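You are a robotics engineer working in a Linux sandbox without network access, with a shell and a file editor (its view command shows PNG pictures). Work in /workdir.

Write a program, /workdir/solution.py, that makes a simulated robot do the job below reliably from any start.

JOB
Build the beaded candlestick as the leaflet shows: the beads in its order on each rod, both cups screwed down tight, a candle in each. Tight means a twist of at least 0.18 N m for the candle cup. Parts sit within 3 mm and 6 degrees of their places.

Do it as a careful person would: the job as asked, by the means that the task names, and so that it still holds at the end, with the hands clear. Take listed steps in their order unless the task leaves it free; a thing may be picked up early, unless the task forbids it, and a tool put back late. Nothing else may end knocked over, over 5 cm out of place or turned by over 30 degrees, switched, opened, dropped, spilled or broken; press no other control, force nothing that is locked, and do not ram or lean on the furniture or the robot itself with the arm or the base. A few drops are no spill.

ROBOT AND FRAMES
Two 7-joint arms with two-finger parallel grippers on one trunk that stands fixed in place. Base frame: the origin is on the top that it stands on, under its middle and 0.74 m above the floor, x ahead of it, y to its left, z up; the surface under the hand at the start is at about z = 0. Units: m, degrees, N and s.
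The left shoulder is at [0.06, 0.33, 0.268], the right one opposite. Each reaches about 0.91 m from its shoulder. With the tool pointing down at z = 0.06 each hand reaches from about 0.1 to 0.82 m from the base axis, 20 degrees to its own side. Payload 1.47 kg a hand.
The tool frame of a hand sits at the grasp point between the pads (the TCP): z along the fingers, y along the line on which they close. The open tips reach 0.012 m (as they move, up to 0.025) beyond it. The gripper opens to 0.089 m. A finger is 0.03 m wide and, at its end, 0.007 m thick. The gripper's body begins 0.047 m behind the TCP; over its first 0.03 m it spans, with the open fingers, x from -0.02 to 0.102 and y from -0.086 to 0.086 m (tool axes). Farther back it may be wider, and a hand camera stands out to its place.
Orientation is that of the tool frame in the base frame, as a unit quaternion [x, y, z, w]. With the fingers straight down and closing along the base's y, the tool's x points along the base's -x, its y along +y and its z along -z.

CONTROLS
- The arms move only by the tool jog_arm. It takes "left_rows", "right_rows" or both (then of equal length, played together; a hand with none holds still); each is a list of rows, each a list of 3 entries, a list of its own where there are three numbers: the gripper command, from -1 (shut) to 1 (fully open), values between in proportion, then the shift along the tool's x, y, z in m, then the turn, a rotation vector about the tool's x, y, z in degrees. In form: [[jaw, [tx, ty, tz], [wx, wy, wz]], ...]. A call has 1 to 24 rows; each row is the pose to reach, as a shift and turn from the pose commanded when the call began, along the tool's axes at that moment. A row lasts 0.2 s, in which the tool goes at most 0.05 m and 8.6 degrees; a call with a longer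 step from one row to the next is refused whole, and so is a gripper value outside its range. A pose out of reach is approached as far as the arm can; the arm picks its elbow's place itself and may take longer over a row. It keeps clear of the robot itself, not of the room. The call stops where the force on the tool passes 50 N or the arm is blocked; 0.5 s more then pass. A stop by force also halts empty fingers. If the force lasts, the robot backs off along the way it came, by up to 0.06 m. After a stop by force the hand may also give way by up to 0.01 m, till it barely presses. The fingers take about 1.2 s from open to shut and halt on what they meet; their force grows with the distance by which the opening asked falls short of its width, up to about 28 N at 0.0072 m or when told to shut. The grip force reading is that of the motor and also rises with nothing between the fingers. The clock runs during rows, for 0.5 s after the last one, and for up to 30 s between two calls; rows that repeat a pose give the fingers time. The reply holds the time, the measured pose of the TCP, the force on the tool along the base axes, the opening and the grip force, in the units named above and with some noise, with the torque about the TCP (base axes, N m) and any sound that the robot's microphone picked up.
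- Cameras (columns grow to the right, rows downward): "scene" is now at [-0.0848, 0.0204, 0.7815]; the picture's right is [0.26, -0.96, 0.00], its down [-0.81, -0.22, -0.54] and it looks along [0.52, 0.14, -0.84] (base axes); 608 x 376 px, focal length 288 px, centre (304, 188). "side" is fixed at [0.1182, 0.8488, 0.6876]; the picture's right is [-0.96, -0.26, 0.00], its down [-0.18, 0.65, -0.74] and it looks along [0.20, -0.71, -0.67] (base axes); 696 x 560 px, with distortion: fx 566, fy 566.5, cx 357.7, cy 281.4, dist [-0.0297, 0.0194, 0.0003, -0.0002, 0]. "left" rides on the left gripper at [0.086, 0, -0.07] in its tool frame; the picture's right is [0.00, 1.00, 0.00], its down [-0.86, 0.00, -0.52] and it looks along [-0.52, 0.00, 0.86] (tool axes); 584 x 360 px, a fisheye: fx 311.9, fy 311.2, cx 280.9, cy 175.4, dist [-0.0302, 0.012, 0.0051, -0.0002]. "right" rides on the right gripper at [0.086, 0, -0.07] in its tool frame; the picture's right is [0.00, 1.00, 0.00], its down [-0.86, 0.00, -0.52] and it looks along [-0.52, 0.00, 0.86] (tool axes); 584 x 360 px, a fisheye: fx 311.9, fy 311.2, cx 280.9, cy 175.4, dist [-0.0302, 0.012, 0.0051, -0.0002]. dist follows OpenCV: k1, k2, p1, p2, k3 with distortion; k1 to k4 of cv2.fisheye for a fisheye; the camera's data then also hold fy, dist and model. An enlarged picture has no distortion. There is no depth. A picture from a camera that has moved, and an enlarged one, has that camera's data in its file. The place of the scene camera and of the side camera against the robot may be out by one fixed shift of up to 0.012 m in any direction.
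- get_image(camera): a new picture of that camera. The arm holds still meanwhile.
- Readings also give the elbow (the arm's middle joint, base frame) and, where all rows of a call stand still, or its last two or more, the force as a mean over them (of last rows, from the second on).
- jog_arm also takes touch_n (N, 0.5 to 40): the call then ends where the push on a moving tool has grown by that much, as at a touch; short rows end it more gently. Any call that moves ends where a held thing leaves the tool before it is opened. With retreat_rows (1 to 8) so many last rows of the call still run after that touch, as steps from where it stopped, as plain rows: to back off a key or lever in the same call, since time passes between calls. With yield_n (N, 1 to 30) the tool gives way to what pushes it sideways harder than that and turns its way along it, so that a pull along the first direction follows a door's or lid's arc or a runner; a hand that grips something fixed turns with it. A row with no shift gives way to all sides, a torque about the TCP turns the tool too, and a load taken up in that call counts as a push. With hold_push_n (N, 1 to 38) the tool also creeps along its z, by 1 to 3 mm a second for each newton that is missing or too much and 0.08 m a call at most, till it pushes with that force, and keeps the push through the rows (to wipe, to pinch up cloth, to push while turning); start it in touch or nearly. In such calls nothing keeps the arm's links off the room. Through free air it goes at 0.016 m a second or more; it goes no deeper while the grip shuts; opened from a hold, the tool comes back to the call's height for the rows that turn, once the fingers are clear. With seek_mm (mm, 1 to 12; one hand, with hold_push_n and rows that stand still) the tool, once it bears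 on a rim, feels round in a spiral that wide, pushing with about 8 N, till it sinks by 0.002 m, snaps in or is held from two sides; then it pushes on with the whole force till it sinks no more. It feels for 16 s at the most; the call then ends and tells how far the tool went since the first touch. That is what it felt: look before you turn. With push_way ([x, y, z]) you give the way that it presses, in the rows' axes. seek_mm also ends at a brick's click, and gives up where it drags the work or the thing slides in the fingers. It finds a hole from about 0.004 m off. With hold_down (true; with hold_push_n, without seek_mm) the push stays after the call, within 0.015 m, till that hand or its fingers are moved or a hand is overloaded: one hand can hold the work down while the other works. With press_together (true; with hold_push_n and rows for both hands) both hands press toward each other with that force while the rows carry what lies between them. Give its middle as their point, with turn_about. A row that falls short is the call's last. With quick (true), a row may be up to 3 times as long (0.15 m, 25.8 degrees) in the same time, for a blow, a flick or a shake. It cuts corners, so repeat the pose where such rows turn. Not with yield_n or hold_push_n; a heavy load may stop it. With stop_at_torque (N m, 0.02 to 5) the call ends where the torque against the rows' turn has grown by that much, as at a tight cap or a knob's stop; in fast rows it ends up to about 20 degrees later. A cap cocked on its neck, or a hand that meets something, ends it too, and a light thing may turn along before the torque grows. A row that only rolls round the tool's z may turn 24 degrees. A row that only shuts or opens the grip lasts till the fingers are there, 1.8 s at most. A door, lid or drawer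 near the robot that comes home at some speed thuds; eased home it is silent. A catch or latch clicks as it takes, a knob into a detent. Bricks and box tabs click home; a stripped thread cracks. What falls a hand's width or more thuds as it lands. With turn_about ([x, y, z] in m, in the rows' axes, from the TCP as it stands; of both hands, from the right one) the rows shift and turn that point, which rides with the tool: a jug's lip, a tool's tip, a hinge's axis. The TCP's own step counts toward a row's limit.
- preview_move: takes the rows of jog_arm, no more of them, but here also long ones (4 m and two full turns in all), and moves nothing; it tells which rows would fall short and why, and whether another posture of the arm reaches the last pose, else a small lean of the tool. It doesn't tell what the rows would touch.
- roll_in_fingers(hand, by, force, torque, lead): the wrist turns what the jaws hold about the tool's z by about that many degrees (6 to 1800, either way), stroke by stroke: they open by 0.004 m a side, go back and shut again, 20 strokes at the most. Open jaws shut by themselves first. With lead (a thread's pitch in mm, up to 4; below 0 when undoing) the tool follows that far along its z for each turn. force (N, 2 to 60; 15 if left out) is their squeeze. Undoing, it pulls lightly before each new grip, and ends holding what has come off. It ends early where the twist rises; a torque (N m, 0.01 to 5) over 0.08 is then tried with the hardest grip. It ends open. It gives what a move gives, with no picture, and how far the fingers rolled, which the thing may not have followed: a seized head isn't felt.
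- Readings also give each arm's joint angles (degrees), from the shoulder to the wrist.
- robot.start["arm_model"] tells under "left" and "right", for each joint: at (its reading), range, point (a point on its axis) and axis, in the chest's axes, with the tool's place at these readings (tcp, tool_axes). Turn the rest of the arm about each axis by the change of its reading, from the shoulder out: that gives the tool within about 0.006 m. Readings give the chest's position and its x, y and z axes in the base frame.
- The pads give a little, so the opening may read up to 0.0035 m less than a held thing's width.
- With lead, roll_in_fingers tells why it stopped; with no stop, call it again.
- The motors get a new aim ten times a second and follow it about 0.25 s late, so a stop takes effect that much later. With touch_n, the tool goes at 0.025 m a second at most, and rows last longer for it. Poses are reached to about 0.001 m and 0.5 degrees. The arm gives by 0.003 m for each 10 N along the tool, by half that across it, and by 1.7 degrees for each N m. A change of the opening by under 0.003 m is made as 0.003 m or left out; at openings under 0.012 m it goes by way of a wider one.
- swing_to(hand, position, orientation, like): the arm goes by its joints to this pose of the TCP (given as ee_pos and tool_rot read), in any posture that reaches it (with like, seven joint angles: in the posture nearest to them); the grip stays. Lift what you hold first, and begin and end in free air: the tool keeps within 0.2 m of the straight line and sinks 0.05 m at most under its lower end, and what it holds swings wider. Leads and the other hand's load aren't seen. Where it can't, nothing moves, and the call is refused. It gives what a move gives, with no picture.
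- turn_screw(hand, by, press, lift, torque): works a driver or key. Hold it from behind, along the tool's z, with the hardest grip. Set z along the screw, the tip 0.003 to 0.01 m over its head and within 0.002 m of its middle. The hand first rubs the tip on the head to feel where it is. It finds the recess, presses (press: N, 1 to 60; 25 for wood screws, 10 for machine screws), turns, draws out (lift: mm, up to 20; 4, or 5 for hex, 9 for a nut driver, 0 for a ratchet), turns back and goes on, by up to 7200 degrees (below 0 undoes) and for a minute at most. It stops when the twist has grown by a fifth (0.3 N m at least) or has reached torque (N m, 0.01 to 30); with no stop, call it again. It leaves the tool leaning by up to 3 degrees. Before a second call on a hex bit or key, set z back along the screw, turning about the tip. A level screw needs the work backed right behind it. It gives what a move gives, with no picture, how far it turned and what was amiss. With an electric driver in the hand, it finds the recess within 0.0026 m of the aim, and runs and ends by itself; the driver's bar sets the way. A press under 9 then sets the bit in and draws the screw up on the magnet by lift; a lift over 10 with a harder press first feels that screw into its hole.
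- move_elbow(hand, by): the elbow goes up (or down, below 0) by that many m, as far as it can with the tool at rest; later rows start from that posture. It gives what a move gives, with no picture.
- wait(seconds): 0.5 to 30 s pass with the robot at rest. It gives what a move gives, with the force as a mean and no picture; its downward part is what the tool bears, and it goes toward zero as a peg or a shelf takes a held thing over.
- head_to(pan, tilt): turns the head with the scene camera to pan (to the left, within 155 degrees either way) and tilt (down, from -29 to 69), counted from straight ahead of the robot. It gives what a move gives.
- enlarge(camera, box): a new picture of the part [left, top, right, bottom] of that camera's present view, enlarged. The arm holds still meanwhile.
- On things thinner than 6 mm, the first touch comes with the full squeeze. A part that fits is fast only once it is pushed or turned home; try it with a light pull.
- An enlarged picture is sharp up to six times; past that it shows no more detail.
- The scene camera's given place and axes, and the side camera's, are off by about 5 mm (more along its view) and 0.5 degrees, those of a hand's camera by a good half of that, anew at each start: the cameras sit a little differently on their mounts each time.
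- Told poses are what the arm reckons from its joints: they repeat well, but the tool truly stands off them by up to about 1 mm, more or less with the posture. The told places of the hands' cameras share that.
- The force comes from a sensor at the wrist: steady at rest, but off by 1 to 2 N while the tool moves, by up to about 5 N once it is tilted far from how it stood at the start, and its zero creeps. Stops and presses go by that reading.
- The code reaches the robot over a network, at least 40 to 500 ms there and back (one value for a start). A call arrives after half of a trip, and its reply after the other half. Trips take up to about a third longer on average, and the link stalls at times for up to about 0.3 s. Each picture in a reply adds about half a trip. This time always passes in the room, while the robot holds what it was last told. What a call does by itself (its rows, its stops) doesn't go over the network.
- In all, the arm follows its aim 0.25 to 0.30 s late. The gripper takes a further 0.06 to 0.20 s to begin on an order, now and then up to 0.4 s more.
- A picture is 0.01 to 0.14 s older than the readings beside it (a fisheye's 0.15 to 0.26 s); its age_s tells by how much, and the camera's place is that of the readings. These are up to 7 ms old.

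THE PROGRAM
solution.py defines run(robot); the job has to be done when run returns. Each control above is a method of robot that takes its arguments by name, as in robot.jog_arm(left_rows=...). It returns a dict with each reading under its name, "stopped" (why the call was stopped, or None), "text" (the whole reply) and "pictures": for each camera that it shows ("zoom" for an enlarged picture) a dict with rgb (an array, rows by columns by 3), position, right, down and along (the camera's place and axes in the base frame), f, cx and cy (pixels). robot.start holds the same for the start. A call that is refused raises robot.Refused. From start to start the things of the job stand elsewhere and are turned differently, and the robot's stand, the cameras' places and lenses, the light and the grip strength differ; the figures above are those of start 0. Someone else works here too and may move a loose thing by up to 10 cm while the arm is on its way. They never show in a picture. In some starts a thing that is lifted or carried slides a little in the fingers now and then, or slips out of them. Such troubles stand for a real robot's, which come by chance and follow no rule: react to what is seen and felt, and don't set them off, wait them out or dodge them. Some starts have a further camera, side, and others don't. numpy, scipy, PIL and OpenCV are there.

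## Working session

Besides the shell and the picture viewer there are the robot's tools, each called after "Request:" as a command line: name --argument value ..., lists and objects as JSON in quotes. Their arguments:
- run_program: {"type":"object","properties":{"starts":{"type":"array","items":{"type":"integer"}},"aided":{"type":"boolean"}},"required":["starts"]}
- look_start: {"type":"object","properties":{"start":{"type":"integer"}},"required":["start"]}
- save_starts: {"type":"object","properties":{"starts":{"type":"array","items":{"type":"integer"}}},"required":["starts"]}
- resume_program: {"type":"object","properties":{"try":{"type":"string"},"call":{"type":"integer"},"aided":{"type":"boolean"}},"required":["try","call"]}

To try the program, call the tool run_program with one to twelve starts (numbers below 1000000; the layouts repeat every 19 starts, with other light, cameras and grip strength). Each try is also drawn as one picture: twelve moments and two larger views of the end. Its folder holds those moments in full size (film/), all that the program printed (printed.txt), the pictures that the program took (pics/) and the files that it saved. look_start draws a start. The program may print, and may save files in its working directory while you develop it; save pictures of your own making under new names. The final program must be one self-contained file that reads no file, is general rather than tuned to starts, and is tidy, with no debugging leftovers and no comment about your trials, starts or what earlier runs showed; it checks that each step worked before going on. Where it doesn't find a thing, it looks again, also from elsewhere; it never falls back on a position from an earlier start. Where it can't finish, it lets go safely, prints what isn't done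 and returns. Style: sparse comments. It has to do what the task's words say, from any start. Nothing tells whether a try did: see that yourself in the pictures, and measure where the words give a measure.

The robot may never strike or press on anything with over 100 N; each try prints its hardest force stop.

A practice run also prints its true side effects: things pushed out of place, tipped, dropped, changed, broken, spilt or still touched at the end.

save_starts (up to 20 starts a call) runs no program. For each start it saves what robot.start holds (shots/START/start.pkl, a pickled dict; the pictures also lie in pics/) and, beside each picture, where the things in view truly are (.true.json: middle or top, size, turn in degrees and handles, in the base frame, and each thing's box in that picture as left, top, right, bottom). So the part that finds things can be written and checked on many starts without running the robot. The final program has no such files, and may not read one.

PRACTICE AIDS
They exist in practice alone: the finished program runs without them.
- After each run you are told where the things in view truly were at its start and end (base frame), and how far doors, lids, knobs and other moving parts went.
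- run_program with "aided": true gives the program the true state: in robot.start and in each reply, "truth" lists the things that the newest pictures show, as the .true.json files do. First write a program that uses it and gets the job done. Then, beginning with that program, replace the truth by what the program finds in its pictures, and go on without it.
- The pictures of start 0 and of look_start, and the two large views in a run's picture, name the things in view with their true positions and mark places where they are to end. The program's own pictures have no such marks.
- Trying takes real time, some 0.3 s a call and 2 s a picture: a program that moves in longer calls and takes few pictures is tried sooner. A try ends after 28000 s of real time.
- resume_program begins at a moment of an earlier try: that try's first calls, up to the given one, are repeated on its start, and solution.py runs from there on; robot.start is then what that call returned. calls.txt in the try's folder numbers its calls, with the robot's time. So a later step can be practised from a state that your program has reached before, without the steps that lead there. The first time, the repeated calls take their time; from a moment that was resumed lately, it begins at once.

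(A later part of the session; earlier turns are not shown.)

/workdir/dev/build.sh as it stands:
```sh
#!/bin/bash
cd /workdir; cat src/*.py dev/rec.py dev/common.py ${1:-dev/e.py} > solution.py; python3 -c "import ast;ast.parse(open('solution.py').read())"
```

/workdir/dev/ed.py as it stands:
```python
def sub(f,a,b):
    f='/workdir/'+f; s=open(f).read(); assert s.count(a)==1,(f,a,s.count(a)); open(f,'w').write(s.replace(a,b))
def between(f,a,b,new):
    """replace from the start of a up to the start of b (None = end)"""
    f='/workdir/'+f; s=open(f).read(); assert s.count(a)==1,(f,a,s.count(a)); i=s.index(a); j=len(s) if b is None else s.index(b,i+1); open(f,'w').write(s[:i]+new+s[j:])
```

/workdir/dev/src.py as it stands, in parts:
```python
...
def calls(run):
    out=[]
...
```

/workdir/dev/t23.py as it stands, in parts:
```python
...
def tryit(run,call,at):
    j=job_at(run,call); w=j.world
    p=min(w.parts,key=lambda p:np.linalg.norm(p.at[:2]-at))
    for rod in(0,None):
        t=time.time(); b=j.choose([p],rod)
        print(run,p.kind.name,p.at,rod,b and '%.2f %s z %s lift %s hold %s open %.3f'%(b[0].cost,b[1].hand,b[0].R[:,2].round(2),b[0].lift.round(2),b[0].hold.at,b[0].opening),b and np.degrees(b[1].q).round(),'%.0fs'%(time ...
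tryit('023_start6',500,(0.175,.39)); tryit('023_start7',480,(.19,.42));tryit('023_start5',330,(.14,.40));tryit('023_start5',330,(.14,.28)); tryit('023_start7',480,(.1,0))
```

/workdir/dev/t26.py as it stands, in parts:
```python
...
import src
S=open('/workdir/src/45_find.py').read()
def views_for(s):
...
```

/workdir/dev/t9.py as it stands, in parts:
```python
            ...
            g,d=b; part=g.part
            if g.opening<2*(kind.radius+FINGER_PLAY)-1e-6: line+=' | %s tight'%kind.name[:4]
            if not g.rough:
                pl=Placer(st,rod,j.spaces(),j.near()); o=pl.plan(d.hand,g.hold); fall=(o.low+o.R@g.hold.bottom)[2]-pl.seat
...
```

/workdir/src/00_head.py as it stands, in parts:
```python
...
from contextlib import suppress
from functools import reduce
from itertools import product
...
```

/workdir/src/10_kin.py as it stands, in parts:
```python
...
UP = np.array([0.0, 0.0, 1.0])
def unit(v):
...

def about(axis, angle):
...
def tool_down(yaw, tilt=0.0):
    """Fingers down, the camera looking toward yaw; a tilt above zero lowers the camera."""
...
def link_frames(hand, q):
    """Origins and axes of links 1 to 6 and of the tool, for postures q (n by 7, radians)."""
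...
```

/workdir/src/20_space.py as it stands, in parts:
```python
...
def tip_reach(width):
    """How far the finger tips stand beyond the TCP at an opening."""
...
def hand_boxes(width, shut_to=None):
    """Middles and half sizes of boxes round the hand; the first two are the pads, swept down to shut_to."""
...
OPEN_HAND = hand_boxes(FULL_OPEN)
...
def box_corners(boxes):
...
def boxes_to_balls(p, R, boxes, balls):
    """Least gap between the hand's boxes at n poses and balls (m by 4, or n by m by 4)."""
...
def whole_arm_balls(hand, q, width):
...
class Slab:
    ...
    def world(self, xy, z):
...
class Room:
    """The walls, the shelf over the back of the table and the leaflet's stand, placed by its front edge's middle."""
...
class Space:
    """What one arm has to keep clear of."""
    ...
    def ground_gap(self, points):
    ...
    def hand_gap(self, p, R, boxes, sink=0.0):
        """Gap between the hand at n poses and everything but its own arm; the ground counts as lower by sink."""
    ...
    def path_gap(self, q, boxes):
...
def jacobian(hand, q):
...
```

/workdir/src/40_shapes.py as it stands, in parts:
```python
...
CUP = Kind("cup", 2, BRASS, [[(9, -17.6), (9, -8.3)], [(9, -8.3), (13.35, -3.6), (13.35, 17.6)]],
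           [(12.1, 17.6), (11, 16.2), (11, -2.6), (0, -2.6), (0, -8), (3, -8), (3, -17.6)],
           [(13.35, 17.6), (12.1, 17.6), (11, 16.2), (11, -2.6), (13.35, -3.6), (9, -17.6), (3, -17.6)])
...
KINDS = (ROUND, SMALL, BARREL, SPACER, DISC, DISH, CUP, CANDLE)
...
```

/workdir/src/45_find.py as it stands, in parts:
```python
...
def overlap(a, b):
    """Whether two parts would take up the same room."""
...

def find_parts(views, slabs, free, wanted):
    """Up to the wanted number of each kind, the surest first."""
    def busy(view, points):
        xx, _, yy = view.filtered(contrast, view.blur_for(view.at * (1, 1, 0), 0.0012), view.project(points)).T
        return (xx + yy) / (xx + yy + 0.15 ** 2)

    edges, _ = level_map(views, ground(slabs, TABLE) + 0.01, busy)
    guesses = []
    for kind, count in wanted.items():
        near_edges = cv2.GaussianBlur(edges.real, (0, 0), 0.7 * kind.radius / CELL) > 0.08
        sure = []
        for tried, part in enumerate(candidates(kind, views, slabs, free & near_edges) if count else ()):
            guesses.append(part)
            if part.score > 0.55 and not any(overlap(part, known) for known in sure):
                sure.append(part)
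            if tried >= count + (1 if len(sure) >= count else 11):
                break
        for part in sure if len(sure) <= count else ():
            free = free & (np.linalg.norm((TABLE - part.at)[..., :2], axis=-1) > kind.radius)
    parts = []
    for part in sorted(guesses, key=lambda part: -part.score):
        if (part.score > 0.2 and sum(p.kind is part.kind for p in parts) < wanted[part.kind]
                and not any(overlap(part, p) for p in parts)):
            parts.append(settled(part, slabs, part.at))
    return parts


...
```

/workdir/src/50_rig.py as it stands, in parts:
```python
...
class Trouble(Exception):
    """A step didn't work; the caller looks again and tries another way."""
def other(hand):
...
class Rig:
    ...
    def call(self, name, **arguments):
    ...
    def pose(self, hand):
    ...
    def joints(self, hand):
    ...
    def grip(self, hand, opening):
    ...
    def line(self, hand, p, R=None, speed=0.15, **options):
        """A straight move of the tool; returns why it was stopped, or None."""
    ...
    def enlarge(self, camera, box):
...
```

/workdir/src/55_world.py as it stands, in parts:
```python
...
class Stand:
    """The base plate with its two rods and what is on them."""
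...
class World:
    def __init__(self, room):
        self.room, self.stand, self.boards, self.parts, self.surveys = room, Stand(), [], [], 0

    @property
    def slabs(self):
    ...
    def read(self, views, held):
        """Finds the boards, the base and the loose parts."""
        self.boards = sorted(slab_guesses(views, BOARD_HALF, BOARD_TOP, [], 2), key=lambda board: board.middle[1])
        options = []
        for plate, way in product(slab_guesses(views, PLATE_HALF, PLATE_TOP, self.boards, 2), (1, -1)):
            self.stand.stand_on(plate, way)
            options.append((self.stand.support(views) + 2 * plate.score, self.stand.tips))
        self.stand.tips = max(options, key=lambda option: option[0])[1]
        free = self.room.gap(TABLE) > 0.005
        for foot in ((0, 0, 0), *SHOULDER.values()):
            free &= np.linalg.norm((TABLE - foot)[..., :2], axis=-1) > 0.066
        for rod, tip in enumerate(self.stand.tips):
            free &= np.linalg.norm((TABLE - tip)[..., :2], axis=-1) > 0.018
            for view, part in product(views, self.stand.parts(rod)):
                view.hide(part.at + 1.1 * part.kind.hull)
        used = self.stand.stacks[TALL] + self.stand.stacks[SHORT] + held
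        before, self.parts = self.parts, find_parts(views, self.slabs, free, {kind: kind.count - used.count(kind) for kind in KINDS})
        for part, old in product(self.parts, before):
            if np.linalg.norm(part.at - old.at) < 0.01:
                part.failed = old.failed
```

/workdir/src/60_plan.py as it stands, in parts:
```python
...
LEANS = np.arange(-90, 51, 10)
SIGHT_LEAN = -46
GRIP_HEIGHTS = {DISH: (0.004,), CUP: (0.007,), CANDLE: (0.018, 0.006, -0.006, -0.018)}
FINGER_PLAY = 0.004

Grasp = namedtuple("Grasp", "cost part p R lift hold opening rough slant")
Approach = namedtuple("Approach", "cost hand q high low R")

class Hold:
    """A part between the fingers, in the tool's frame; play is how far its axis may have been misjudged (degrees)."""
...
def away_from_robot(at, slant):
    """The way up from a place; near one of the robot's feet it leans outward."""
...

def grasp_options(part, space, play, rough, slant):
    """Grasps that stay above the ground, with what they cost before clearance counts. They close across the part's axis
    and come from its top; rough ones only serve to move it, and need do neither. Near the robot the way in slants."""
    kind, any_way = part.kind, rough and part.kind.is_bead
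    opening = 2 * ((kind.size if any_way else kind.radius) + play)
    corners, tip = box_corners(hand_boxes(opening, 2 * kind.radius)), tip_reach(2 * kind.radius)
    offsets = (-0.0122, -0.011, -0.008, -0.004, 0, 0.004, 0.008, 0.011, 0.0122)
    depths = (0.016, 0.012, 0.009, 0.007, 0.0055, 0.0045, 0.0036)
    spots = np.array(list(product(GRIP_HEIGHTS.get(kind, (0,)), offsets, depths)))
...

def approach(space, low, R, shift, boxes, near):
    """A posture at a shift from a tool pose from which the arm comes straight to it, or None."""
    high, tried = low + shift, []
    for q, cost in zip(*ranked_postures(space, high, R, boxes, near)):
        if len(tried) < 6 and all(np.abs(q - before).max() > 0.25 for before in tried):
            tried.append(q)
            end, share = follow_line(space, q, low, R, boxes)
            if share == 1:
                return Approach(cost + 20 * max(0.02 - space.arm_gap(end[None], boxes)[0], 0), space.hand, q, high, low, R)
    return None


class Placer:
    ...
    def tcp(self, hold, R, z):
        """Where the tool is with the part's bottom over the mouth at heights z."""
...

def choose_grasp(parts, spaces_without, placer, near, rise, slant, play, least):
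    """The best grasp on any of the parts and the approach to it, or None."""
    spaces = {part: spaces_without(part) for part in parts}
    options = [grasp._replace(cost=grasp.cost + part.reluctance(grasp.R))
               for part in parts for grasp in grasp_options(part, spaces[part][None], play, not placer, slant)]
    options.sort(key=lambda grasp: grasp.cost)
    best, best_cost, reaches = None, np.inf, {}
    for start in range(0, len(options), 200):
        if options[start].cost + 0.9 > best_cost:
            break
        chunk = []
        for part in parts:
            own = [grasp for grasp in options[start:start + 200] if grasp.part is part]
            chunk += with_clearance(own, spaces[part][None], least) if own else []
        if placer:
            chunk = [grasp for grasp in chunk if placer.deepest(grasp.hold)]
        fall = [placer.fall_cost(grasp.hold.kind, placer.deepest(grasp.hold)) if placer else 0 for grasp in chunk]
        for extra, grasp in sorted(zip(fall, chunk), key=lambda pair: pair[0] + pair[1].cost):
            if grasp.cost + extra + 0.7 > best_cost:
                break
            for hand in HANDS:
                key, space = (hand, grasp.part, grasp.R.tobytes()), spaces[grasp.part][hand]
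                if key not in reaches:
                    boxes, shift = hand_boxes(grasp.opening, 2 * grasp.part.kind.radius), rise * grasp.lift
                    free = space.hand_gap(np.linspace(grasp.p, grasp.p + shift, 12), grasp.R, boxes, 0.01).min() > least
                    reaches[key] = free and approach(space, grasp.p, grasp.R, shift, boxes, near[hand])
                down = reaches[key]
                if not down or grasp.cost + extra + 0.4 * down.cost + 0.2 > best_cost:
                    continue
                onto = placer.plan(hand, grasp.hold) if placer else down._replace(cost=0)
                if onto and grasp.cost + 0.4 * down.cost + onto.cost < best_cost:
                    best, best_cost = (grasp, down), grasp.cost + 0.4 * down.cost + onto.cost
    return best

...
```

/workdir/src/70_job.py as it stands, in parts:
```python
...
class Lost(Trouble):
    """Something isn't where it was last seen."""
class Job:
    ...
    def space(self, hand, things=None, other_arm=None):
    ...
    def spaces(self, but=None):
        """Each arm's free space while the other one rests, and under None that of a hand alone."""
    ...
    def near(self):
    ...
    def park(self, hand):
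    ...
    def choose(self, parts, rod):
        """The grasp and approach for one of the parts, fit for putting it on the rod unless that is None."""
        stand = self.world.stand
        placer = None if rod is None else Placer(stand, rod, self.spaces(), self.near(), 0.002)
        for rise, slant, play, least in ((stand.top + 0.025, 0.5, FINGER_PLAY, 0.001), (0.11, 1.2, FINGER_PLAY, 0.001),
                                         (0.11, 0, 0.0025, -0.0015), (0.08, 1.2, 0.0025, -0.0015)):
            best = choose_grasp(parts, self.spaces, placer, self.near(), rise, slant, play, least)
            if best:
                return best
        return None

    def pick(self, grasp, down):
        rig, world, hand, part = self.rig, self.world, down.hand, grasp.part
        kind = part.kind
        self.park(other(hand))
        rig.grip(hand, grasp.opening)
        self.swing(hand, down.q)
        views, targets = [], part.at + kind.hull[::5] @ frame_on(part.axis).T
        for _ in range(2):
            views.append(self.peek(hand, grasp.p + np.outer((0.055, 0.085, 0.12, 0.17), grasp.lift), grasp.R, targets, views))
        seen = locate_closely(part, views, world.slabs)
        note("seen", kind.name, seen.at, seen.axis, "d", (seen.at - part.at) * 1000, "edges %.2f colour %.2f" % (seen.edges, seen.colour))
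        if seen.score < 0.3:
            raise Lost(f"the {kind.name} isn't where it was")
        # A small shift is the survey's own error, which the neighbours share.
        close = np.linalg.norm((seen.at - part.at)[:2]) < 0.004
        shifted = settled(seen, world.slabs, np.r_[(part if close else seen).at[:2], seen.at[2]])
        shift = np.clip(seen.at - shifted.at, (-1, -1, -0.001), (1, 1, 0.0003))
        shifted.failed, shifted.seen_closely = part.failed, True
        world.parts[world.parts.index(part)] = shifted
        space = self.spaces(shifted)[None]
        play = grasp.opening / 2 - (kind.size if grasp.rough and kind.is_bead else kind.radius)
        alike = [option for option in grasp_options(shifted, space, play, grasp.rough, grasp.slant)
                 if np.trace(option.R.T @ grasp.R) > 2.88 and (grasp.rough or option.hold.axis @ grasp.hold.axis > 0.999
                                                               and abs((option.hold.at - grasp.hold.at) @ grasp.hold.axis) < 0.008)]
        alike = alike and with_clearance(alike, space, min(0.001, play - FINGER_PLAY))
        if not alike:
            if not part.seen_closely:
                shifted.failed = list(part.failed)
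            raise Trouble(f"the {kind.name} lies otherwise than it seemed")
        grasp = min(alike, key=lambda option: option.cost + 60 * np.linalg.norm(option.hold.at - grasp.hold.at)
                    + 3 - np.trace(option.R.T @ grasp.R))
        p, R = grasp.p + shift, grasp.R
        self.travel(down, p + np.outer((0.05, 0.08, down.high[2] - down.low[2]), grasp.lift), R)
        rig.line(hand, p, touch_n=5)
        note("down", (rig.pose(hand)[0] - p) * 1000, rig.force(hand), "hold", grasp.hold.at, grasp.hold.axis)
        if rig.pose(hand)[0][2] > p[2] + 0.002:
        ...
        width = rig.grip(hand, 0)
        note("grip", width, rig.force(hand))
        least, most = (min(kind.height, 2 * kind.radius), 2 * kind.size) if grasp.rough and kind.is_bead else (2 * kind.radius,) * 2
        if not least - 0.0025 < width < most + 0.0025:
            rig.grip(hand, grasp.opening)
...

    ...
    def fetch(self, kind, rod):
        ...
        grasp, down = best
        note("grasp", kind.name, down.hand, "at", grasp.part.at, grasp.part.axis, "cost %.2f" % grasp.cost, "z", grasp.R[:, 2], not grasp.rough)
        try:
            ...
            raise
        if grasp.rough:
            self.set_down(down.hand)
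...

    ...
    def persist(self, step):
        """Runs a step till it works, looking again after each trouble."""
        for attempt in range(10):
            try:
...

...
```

```bash
sleep 150; cat /tmp/bash_jobs.1000/4459f6e1a9d9/stdout | tail -n +7; cat /tmp/a.txt
```

```text
16  | sp 0.44 0.35 0.35 | di 0.57 0.52 0.28    | sp 0.43 0.36 0.35 | di 0.57 0.52 0.29   
0  | sp 0.45 0.44 0.32 | di 0.67 0.58 0.24    | sp 0.44 0.43 0.31 | di 0.67 0.60 0.25   
1  | sp 0.50 0.43 0.30 | di 0.64 0.57 0.27    | sp 0.46 0.41 0.30 | di 0.63 0.58 0.29   
2  | sp 0.52 0.42 0.35 | di 0.57 0.55 0.27    | sp 0.52 0.40 0.33 | di 0.57 0.53 0.30   
3  | sp 0.32 0.29 0.28 | di 0.54 0.41 0.26    | sp 0.34 0.33 0.30 | di 0.52 0.48 0.28   
4  | sp 0.49 0.46 0.28 | di 0.72 0.61 0.33    | sp 0.50 0.47 0.28 | di 0.72 0.61 0.35   
5  | sp 0.40 0.39 0.37 | di 0.58 0.55 0.30    | sp 0.39 0.39 0.31 | di 0.57 0.55 0.30   
6  | sp 0.49 0.40 0.30 | di 0.61 0.56 0.29    | sp 0.50 0.41 0.31 | di 0.60 0.57 0.28   
```

```bash
kill -- -$(cat /tmp/bash_jobs.1000/4459f6e1a9d9/pid); pkill -f t26.py; cd /workdir/dev; python3 - <<'E'
from ed import *
f='src/60_plan.py'
sub(f,'"cost part p R lift hold opening rough slant"','"cost part p R lift hold widths style"')
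sub(f,'Approach = namedtuple','Style = namedtuple("Style", "rough rise slant play least")\nApproach = namedtuple')
between(f,'def grasp_options(','def approach(','''def grip_widths(kind, axis):
    """The least and the most that a part may measure between the fingers, for its axis in the tool's frame."""
    if abs(axis[1]) < 0.15:
        return 2 * kind.radius, 2 * kind.radius
    if abs(axis[1]) > 0.98:
        return kind.height, kind.height + 0.003
    return min(kind.height, 2 * kind.radius), 2 * kind.size


def grasp_options(part, space, style):
    """Grasps that stay above the ground, with what they cost before clearance counts. They close across the part's axis
    and come from its top; rough ones only serve to move it, and need do neither."""
    kind, away, options = part.kind, away_from_robot(part.at, style.slant), []
    frames = [(part.axis, False)] + [(-part.axis, False)] * (kind.is_bead or style.rough)
    frames += [(UP, True)] * (style.rough and (kind.is_bead or kind is CUP) and abs(part.axis[2]) < 0.99)
    for (up, any_way), lean in product(frames, LEANS):
        spots = np.array(list(product((0,) if any_way else GRIP_HEIGHTS.get(kind, (0,)), PAD_OFFSETS, PAD_DEPTHS)))
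        margin = np.minimum(0.0147 - np.abs(spots[:, 1]), spots[:, 2] - 0.001)
        spot_cost = 1.6 * (np.maximum(0.009 - margin, 0) / 0.0055) ** 2 + 4 * np.abs(spots[:, 1]) - 10 * spots[:, 2]
        spot_cost += 60 * np.maximum(-0.006 - spots[:, 0], 0) + 0.8 * abs(math.sin(math.radians(lean - SIGHT_LEAN)))
        side = unit(np.cross(UP if not any_way else part.axis, up) + (1e-6, 0, 0))
        R = np.stack([side, np.cross(up, side), up], 1) @ about(2, np.radians(np.arange(0, 360, 15))) @ tool_down(0, lean)
        for R in R[(R[:, 2, 2] < -0.3) & (np.abs(R[:, 2, 1]) < 0.55)]:
            axis = (up if kind.is_bead and not any_way else part.axis) @ R
            widths = grip_widths(kind, axis)
            corners = pad_corners(widths, style.play)
            middles = np.column_stack([spots[:, 1], 0 * margin, tip_reach(widths[0]) - spots[:, 2]]) - spots[:, :1] * axis
            p, lowest = part.at - middles @ R.T, corners[np.argsort(corners @ R[2])[:24]] @ R.T
            clear = (space.ground_gap(p[:, None] + lowest).min(1) > 0.0002).reshape(-1, len(PAD_DEPTHS))
            cost = spot_cost + 1.5 * abs(R[2, 1]) + abs(math.sin(2 * math.asin(0.99 * axis[1]))) + 0.4 * any_way
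            lift = away - R[:, 1] * (away @ R[:, 1])
            for i in (len(PAD_DEPTHS) * np.arange(len(clear)) + clear.argmax(1))[clear.any(1)]:
                options.append(Grasp(cost[i], part, p[i], R, lift / max(lift[2], 0.4), Hold(kind, middles[i], axis), widths, style))
    return options


@cache
def closing_boxes(widths, play):
    return hand_boxes(widths[1] + 2 * play, widths[0])


@cache
def pad_corners(widths, play):
    return box_corners(closing_boxes(widths, play))


def with_clearance(grasps, space):
    """Those of one part's grasps that the hand can come down to, with a cost for tight ones."""
    kept = []
    for widths in {grasp.widths for grasp in grasps}:
        group = [grasp for grasp in grasps if grasp.widths == widths]
        part, style = group[0].part, group[0].style
        boxes, gap = closing_boxes(widths, style.play), np.full(len(group), 1.0)
        p, R, lift = (np.array(column) for column in zip(*(grasp[2:5] for grasp in group)))
        for rise in (0, 0.008, 0.02, 0.04, 0.06):
            rows = np.flatnonzero(gap > style.least)
            if len(rows):
                at = p[rows] + rise * lift[rows]
                own = boxes_to_balls(at, R[rows], (boxes[0][4:], boxes[1][4:]), part.balls)
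                gap[rows] = np.minimum.reduce([gap[rows], space.hand_gap(at, R[rows], boxes, 0.01), np.where(own > 0, 1, -1)])
        kept += [grasp._replace(cost=grasp.cost + 1.2 * (max(0.006 - g, 0) / 0.006) ** 2)
                 for grasp, g in zip(group, gap) if g > style.least]
    return kept


''')
sub(f,'FINGER_PLAY = 0.004\n','''PAD_OFFSETS = (-0.0122, -0.011, -0.008, -0.004, 0, 0.004, 0.008, 0.011, 0.0122)
PAD_DEPTHS = (0.016, 0.012, 0.009, 0.007, 0.0055, 0.0045, 0.0036)
FINGER_PLAY = 0.004
''')
sub(f,'placer, near, rise, slant, play, least):','placer, near, style):')
sub(f,'play, not placer, slant)]','style)]')
sub(f,'with_clearance(own, spaces[part][None], least) if own else []','with_clearance(own, spaces[part][None])')
sub(f,'hand_boxes(grasp.opening, 2 * grasp.part.kind.radius), rise * grasp.lift','closing_boxes(grasp.widths, style.play), style.rise * grasp.lift')
sub(f,'0.01).min() > least\n','0.01).min() > style.least\n')
sub('src/00_head.py','import reduce','import cache, reduce')
f='src/70_job.py'
between(f,'        for rise, slant, play, least in','            if best:','''        for style in ((stand.top + 0.025, 0.5, FINGER_PLAY, 0.001), (0.11, 1.2, FINGER_PLAY, 0.001),
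                      (0.11, 0, 0.0025, -0.0015), (0.08, 1.2, 0.0025, -0.0015)):
            best = choose_grasp(parts, self.spaces, placer, self.near(), Style(rod is None, *style))
''')
sub(f,'''        kind = part.kind
        self.park(other(hand))
        rig.grip(hand, grasp.opening)''','''        kind, style = part.kind, grasp.style
        self.park(other(hand))
        rig.grip(hand, grasp.widths[1] + 2 * style.play)''')
sub(f,'''            raise Lost(f"the {kind.name} isn't where it was")
        # A small''','''            world.vacant.append(part)
            raise Lost(f"the {kind.name} isn't where it was")
        # A small''')
between(f,'        play = grasp.opening / 2','        if not alike:','''        alike = with_clearance([
            option for option in grasp_options(shifted, space, style._replace(least=min(0, style.least)))
            if np.trace(option.R.T @ grasp.R) > 2.88 and (style.rough or option.hold.axis @ grasp.hold.axis > 0.999
                                                          and abs((option.hold.at - grasp.hold.at) @ grasp.hold.axis) < 0.008)], space)
''')
sub(f,'''        p, R = grasp.p + shift, grasp.R
''','''        (least, most), p, R = grasp.widths, grasp.p + shift, grasp.R
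        if abs(rig.opening[hand] - most - 2 * style.play) > 0.001:
            rig.grip(hand, most + 2 * style.play)
''')
between(f,'        least, most = (min(kind.height','        if not least','')
sub(f,'''            rig.grip(hand, grasp.opening)
            raise Lost(f"the fingers missed''','''            rig.grip(hand, max(most, width) + 2 * style.play)
            raise Lost(f"the fingers missed''')
sub(f,'not grasp.rough)','not grasp.style.rough)')
sub(f,'if grasp.rough:','if grasp.style.rough:')
sub(f,'for attempt in range(10):','for attempt in range(15):')
f='src/55_world.py'
sub(f,'''        self.room, self.stand, self.boards, self.parts, self.surveys = room, Stand(), [], [], 0
''','''        self.room, self.stand, self.boards, self.parts, self.surveys = room, Stand(), [], [], 0
        self.vacant = []
''')
sub(f,'''        before, self.parts = self.parts, find_parts(views, self.slabs, free, {kind: kind.count - used.count(kind) for kind in KINDS})
''','''        wanted = {kind: kind.count - used.count(kind) for kind in KINDS}
        before, self.parts = self.parts, find_parts(views, self.slabs, free, wanted, self.vacant)
''')
f='src/45_find.py'
sub(f,'''def find_parts(views, slabs, free, wanted):
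    """Up to the wanted number of each kind, the surest first."""''','''def find_parts(views, slabs, free, wanted, vacant):
    """Up to the wanted number of each kind, the surest first; those that a close look didn't find count for less."""''')
sub(f,'''            guesses.append(part)
''','''            part.edges *= 0.7 ** sum(gone.kind is kind and overlap(gone, part) for gone in vacant)
            guesses.append(part)
''')
sub('dev/t9.py','g.opening<2*(kind.radius+FINGER_PLAY)-1e-6','g.style.play<FINGER_PLAY')
sub('dev/t9.py','not g.rough','not g.style.rough')
sub('dev/t23.py','b[0].opening','b[0].widths[1]')
E
python3 --version; grep -n "opening" ../src/70_job.py | head -20; export OMP_NUM_THREADS=1 OPENBLAS_NUM_THREADS=1; python3 t23.py; timeout 400 python3 t9.py 18 17 0 7 10 5
```

```text
Python 3.13.15
178:        for opening, sides in ((FULL_OPEN, (1, -1)), (0.03, (0,))):
179:            width = rig.grip(hand, opening)
199:                if not self.held[hand] and self.rig.opening[hand] < FULL_OPEN:
266:        if abs(rig.opening[hand] - most - 2 * style.play) > 0.001:
550:        opening = rig.opening[hand]
552:            rig.grip(hand, opening)
559:        rig.grip(hand, opening)
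568:            rig.aim[hand], rig.opening[hand] = rig.pose(hand), rig.width(hand)
023_start6 spacer bead [0.175  0.3922 0.006 ] 0 2.63 left z [-0.64  0.   -0.77] lift [0.44 0.   1.  ] hold [-0.0122  0.      0.0215] open 0.019 [  67.  -42.  -64.  132.  -23.  111. -156.] 0sTraceback (most recent call last):
  File "/workdir/dev/t23.py", line 8, in <module>
    tryit('023_start6',500,(0.175,.39)); tryit('023_start7',480,(.19,.42));tryit('023_start5',330,(.14,.40));tryit('023_start5',330,(.14,.28)); tryit('023_start7',480,(.1,0))
    ~~~~~^^^^^^^^^^^^^^^^^^^^^^^^^^^^^^
  File "/workdir/dev/t23.py", line 6, in tryit
    t=time.time(); b=j.choose([p],rod)
                     ~~~~~~~~^^^^^^^^^
  File "/workdir/src/70_job.py", line 229, in choose
    best = choose_grasp(parts, self.spaces, placer, self.near(), Style(rod is None, *style))
  File "/workdir/src/60_plan.py", line 223, in choose_grasp
    for part in parts for grasp in grasp_options(part, spaces[part][None], style)]
                                   ~~~~~~~~~~~~~^^^^^^^^^^^^^^^^^^^^^^^^^^^^^^^^^
  File "/workdir/src/60_plan.py", line 84, in grasp_options
    frames += [(UP, True)] * (style.rough and (kind.is_bead or kind is CUP) and abs(part.axis[2]) < 0.99)
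              ~~~~~~~~~~~~~^~~~~~~~~~~~~~~~~~~~~~~~~~~~~~~~~~~~~~~~~~~~~~~~~~~~~~~~~~~~~~~~~~~~~~~~~~~~~~
TypeError: can't multiply sequence by non-int of type 'numpy.bool'
Traceback (most recent call last):
  File "/workdir/dev/t9.py", line 20, in <module>
    r=j.choose(parts,None); line+=' | %s direct %s rough %s %s'%(kind.name[:4],b and '%.1f'%b[0].cost,r and '%.1f'%r[0].cost,[(p.at.round(3),p.axis.round(1)) for p in parts] if not(r or b) else '')
  File "/workdir/src/70_job.py", line 229, in choose
    best = choose_grasp(parts, self.spaces, placer, self.near(), Style(rod is None, *style))
  File "/workdir/src/60_plan.py", line 223, in choose_grasp
    for part in parts for grasp in grasp_options(part, spaces[part][None], style)]
                                   ~~~~~~~~~~~~~^^^^^^^^^^^^^^^^^^^^^^^^^^^^^^^^^
  File "/workdir/src/60_plan.py", line 84, in grasp_options
    frames += [(UP, True)] * (style.rough and (kind.is_bead or kind is CUP) and abs(part.axis[2]) < 0.99)
              ~~~~~~~~~~~~~^~~~~~~~~~~~~~~~~~~~~~~~~~~~~~~~~~~~~~~~~~~~~~~~~~~~~~~~~~~~~~~~~~~~~~~~~~~~~~
TypeError: can't multiply sequence by non-int of type 'numpy.bool'
```

```bash
cd /workdir/dev; python3 - <<'E'
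from ed import *
sub('src/60_plan.py','''    frames += [(UP, True)] * (style.rough and (kind.is_bead or kind is CUP) and abs(part.axis[2]) < 0.99)
''','''    if style.rough and (kind.is_bead or kind is CUP) and abs(part.axis[2]) < 0.99:
        frames.append((UP, True))
''')
E
export OMP_NUM_THREADS=1 OPENBLAS_NUM_THREADS=1; python3 t23.py; timeout 400 python3 t9.py 18 17 0 7 10 5
```

```text
023_start6 spacer bead [0.175  0.3922 0.006 ] 0 2.63 left z [-0.64  0.   -0.77] lift [0.44 0.   1.  ] hold [-0.0122  0.      0.0215] open 0.019 [  67.  -42.  -64.  132.  -23.  111. -156.] 0s
023_start6 spacer bead [0.175  0.3922 0.006 ] None 2.60 left z [-0.77  0.   -0.64] lift [0.44 0.   1.  ] hold [-0.0122  0.      0.0215] open 0.019 [  83.  -46.  -77.  126.  -23.  118. -150.] 0s
023_start7 spacer bead [0.1902 0.4204 0.015 ] 0 2.60 left z [-0.2  -0.74 -0.64] lift [0.06 0.24 1.  ] hold [-0.0122  0.      0.0215] open 0.019 [  25.  -50.  -72.  132.   -9.  106. -126.] 1s
023_start7 spacer bead [0.1902 0.4204 0.015 ] None 2.60 left z [-0.2  -0.74 -0.64] lift [0.06 0.24 1.  ] hold [-0.0122  0.      0.0215] open 0.019 [  25.  -50.  -72.  132.   -9.  106. -126.] 1s
023_start5 spacer bead [0.1419 0.403  0.0095] 0 None None 0s
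023_start5 spacer bead [0.1419 0.403  0.0095] None 5.31 left z [-0.7  -0.31 -0.64] lift [1.05 0.46 1.  ] hold [-0.0122  0.      0.016 ] open 0.020 [-110.   36.   83.  137.  -25.   95. -156.] 1s
023_start5 spacer bead [0.1405 0.2777 0.0101] 0 None None 0s
023_start5 spacer bead [0.1405 0.2777 0.0101] None None None 1s
023_start7 candle [0.098  0.0046 0.0112] 0 None None 0s
023_start7 candle [0.098  0.0046 0.0112] None 0.93 left z [-0.52  0.   -0.86] lift [ 0.5 -0.   1. ] hold [ 0.0132 -0.      0.0151] open 0.021 [ 33.  -9.  18. 127.  26.  83.  42.] 0s
18 15s n20 miss [] weak [] | cup direct None rough 0.5  [l 1.0 0.7] | cup direct None rough 1.3  [r 0.7 0.5]
17 13s n20 miss [] weak [] | spac fall 87 | roun direct 4.1 rough 1.5  | roun tight | roun direct None rough 2.9  [l 0.4 1.1] | cup direct 4.5 rough 1.4  | cup tight [r 0.6 0.6]
0 13s n20 miss [] weak [] | spac fall 87 [r 0.7 0.7] | cup direct 3.5 rough 2.1  | cup tight [l 0.5 0.7]
7 13s n20 miss [] weak [] | spac fall 87 [r 0.7 1.2] | cup direct 4.3 rough 1.8  | cup tight [r 0.7 0.5] | cand direct None rough 0.8 
10 14s n20 miss [] weak [] | spac fall 87 | disc direct None rough None [(array([0.143, 0.377, 0.011]), array([-0.7, -0. ,  0.7]))] WAY ['candle'] [r 0.6 0.6] | cup direct 4.1 rough 1.7  [l 0.5 0.8]
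5 17s n20 miss [] weak [] | spac fall 87 | spac direct None rough 3.9  | spac tight | spac direct None rough None [(array([0.141, 0.278, 0.01 ]), array([-0.7, -0.1,  0.7]))] WAY ['candle'] [l 0.5 1.1] | cup direct None rough 0.8  [r 0.6 0.6]
```

```bash
cd /workdir/dev; cat > t27.py <<'E'
from wj import *
for run in sys.argv[1:]:
    C=calls(run); st=None; last=None
    for i,(n,k,r) in enumerate(C):
        if 'refused' in r and n=='swing_to':
            h=k['hand']; a=np.array(st[h+'_joint angles']); b=np.array(k['like'])
            if last is not None and np.allclose(last,b,atol=1): continue
            last=b
            q=np.radians(np.linspace(a,b,21)); o,ax=link_frames(h,q); oth=whole_arm_balls(other(h),np.radians(st[other(h)+'_joint angles']),.089)
            sp=Space(h,Room(-2,3,(3,0,0)),[],np.zeros((0,4)),oth)
            print(run,i,h,a.round(),b.round(),o[6][0].round(2),o[6][-1].round(2),'zmin %.2f'%o[6][:,2].min(),'gap',(1000*sp.path_gap(q,OPEN_HAND)[::4]).round(),'sv %.3f'%np.linalg.svd(jacobian(h,q[-1:])[0],compute_uv=False)[0,-1])
        if 'left_ee_pos' in r: st=r
E
python3 t27.py 021_start{0,1,2,3,4,5} 023_start{5,6,7,9} 025_start{10,11,12,13,14,15,16,17,18}
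```

```text
021_start0 561 left [ -40.   33.   21.   69.   12.  125. -150.] [ -39.   32.   28.   95.   69.  147. -164.] [0.47 0.45 0.29] [0.42 0.27 0.45] zmin 0.29 gap [30. 30. 30. 30. 28. 14.] sv 0.136
021_start1 452 left [  19.  -20.   -7.  145.   26.   96. -149.] [-10. -58. -35. 148.  -7. 108. -92.] [0.21 0.18 0.22] [0.15 0.41 0.26] zmin 0.22 gap [30. 30. 30. 30. 22. 14.] sv 0.144
021_start3 832 left [ -63.   36.   57.   74.   -8.  131. -152.] [ -91.  -21.  -37.  151.   57.  143. -136.] [0.42 0.47 0.32] [0.13 0.47 0.44] zmin 0.31 gap [30. 30. 30. 30. 30. 30.] sv 0.094
021_start5 1024 left [  14.  -48.  -37.  148.  -17.   99. -166.] [  30.  -34.  -29.  164.    1.   89. -156.] [0.2  0.43 0.23] [0.15 0.28 0.14] zmin 0.14 gap [ 30.  30.  30.  18.   8. -22.] sv 0.111
023_start5 121 left [ 34.  23.  11.  90.  22. 110. -80.] [ 61.   7.   1. 107. -25. 125.  99.] [ 0.28 -0.02  0.25] [0.28 0.15 0.31] zmin 0.24 gap [30. 30. 30. 30. 30. 30.] sv 0.150
023_start5 122 left [ 34.  23.  11.  90.  22. 110. -80.] [ 61.   9.   4.  99. -16. 112.  99.] [ 0.28 -0.02  0.25] [0.27 0.04 0.29] zmin 0.25 gap [30. 30. 30. 30. 30. 30.] sv 0.127
023_start6 390 right [ -21.  -62.    4.  145.   62.   97. -101.] [  14.    5.    7.  136.   76.  132. -133.] [ 0.28 -0.16  0.44] [ 0.21 -0.03  0.39] zmin 0.39 gap [30. 30. 30. 30. 30. 30.] sv 0.150
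023_start7 308 left [ 35.  21.  34.  89. -20. 127. -12.] [ 38. -15.  45. 140. -21. 102. 150.] [0.28 0.05 0.3 ] [0.18 0.17 0.22] zmin 0.22 gap [30. 26. 30. 30. 30. 30.] sv 0.104
023_start9 61 left [ -24.  -45.   -0.  122.   -0.  104. -144.] [ -40.  -66.  -29.  132.   37.  146. -139.] [0.26 0.42 0.42] [0.07 0.28 0.47] zmin 0.41 gap [30. 30. 30. 30. 30. 30.] sv 0.167
```

```bash
cd /workdir/dev; python3 - <<'E'
from ed import *
f='src/50_rig.py'
between(f,'            tcp = origins[6]\n','    def enlarge(','''            tcp, R, halves = origins[6], axes[6][-1], [(a, (a + b) / 2), ((a + b) / 2, b)]
            if (np.linalg.norm(tcp - np.linspace(tcp[0], tcp[-1], 9), axis=1).max() > 0.08
                    or tcp[:, 2].min() < tcp[[0, -1], 2].min() - 0.02):
                legs[:0] = halves
                continue
            try:
                stop = self.call("swing_to", hand=hand, position=tcp[-1].tolist(), like=np.degrees(b).tolist(),
                                 orientation=Rotation.from_matrix(R).as_quat().tolist())["stopped"]
                self.aim[hand] = tcp[-1], R
            except Trouble:
                if np.abs(b - a).max() > 0.3:
                    legs[:0] = halves
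                    continue
                stop = self.line(hand, tcp[-1], R)
            elbows = link_frames(hand, np.array([b, self.joints(hand)]))[0][2]
            if stop or np.linalg.norm(elbows[0] - elbows[1]) > 0.04 or abs(self.joints(hand)[5] - b[5]) > 0.3:
                self.aim[hand] = self.pose(hand)
                raise Trouble(f"the swing went astray: {stop}")

''')
E
./build.sh
```

```text
(no output)
```

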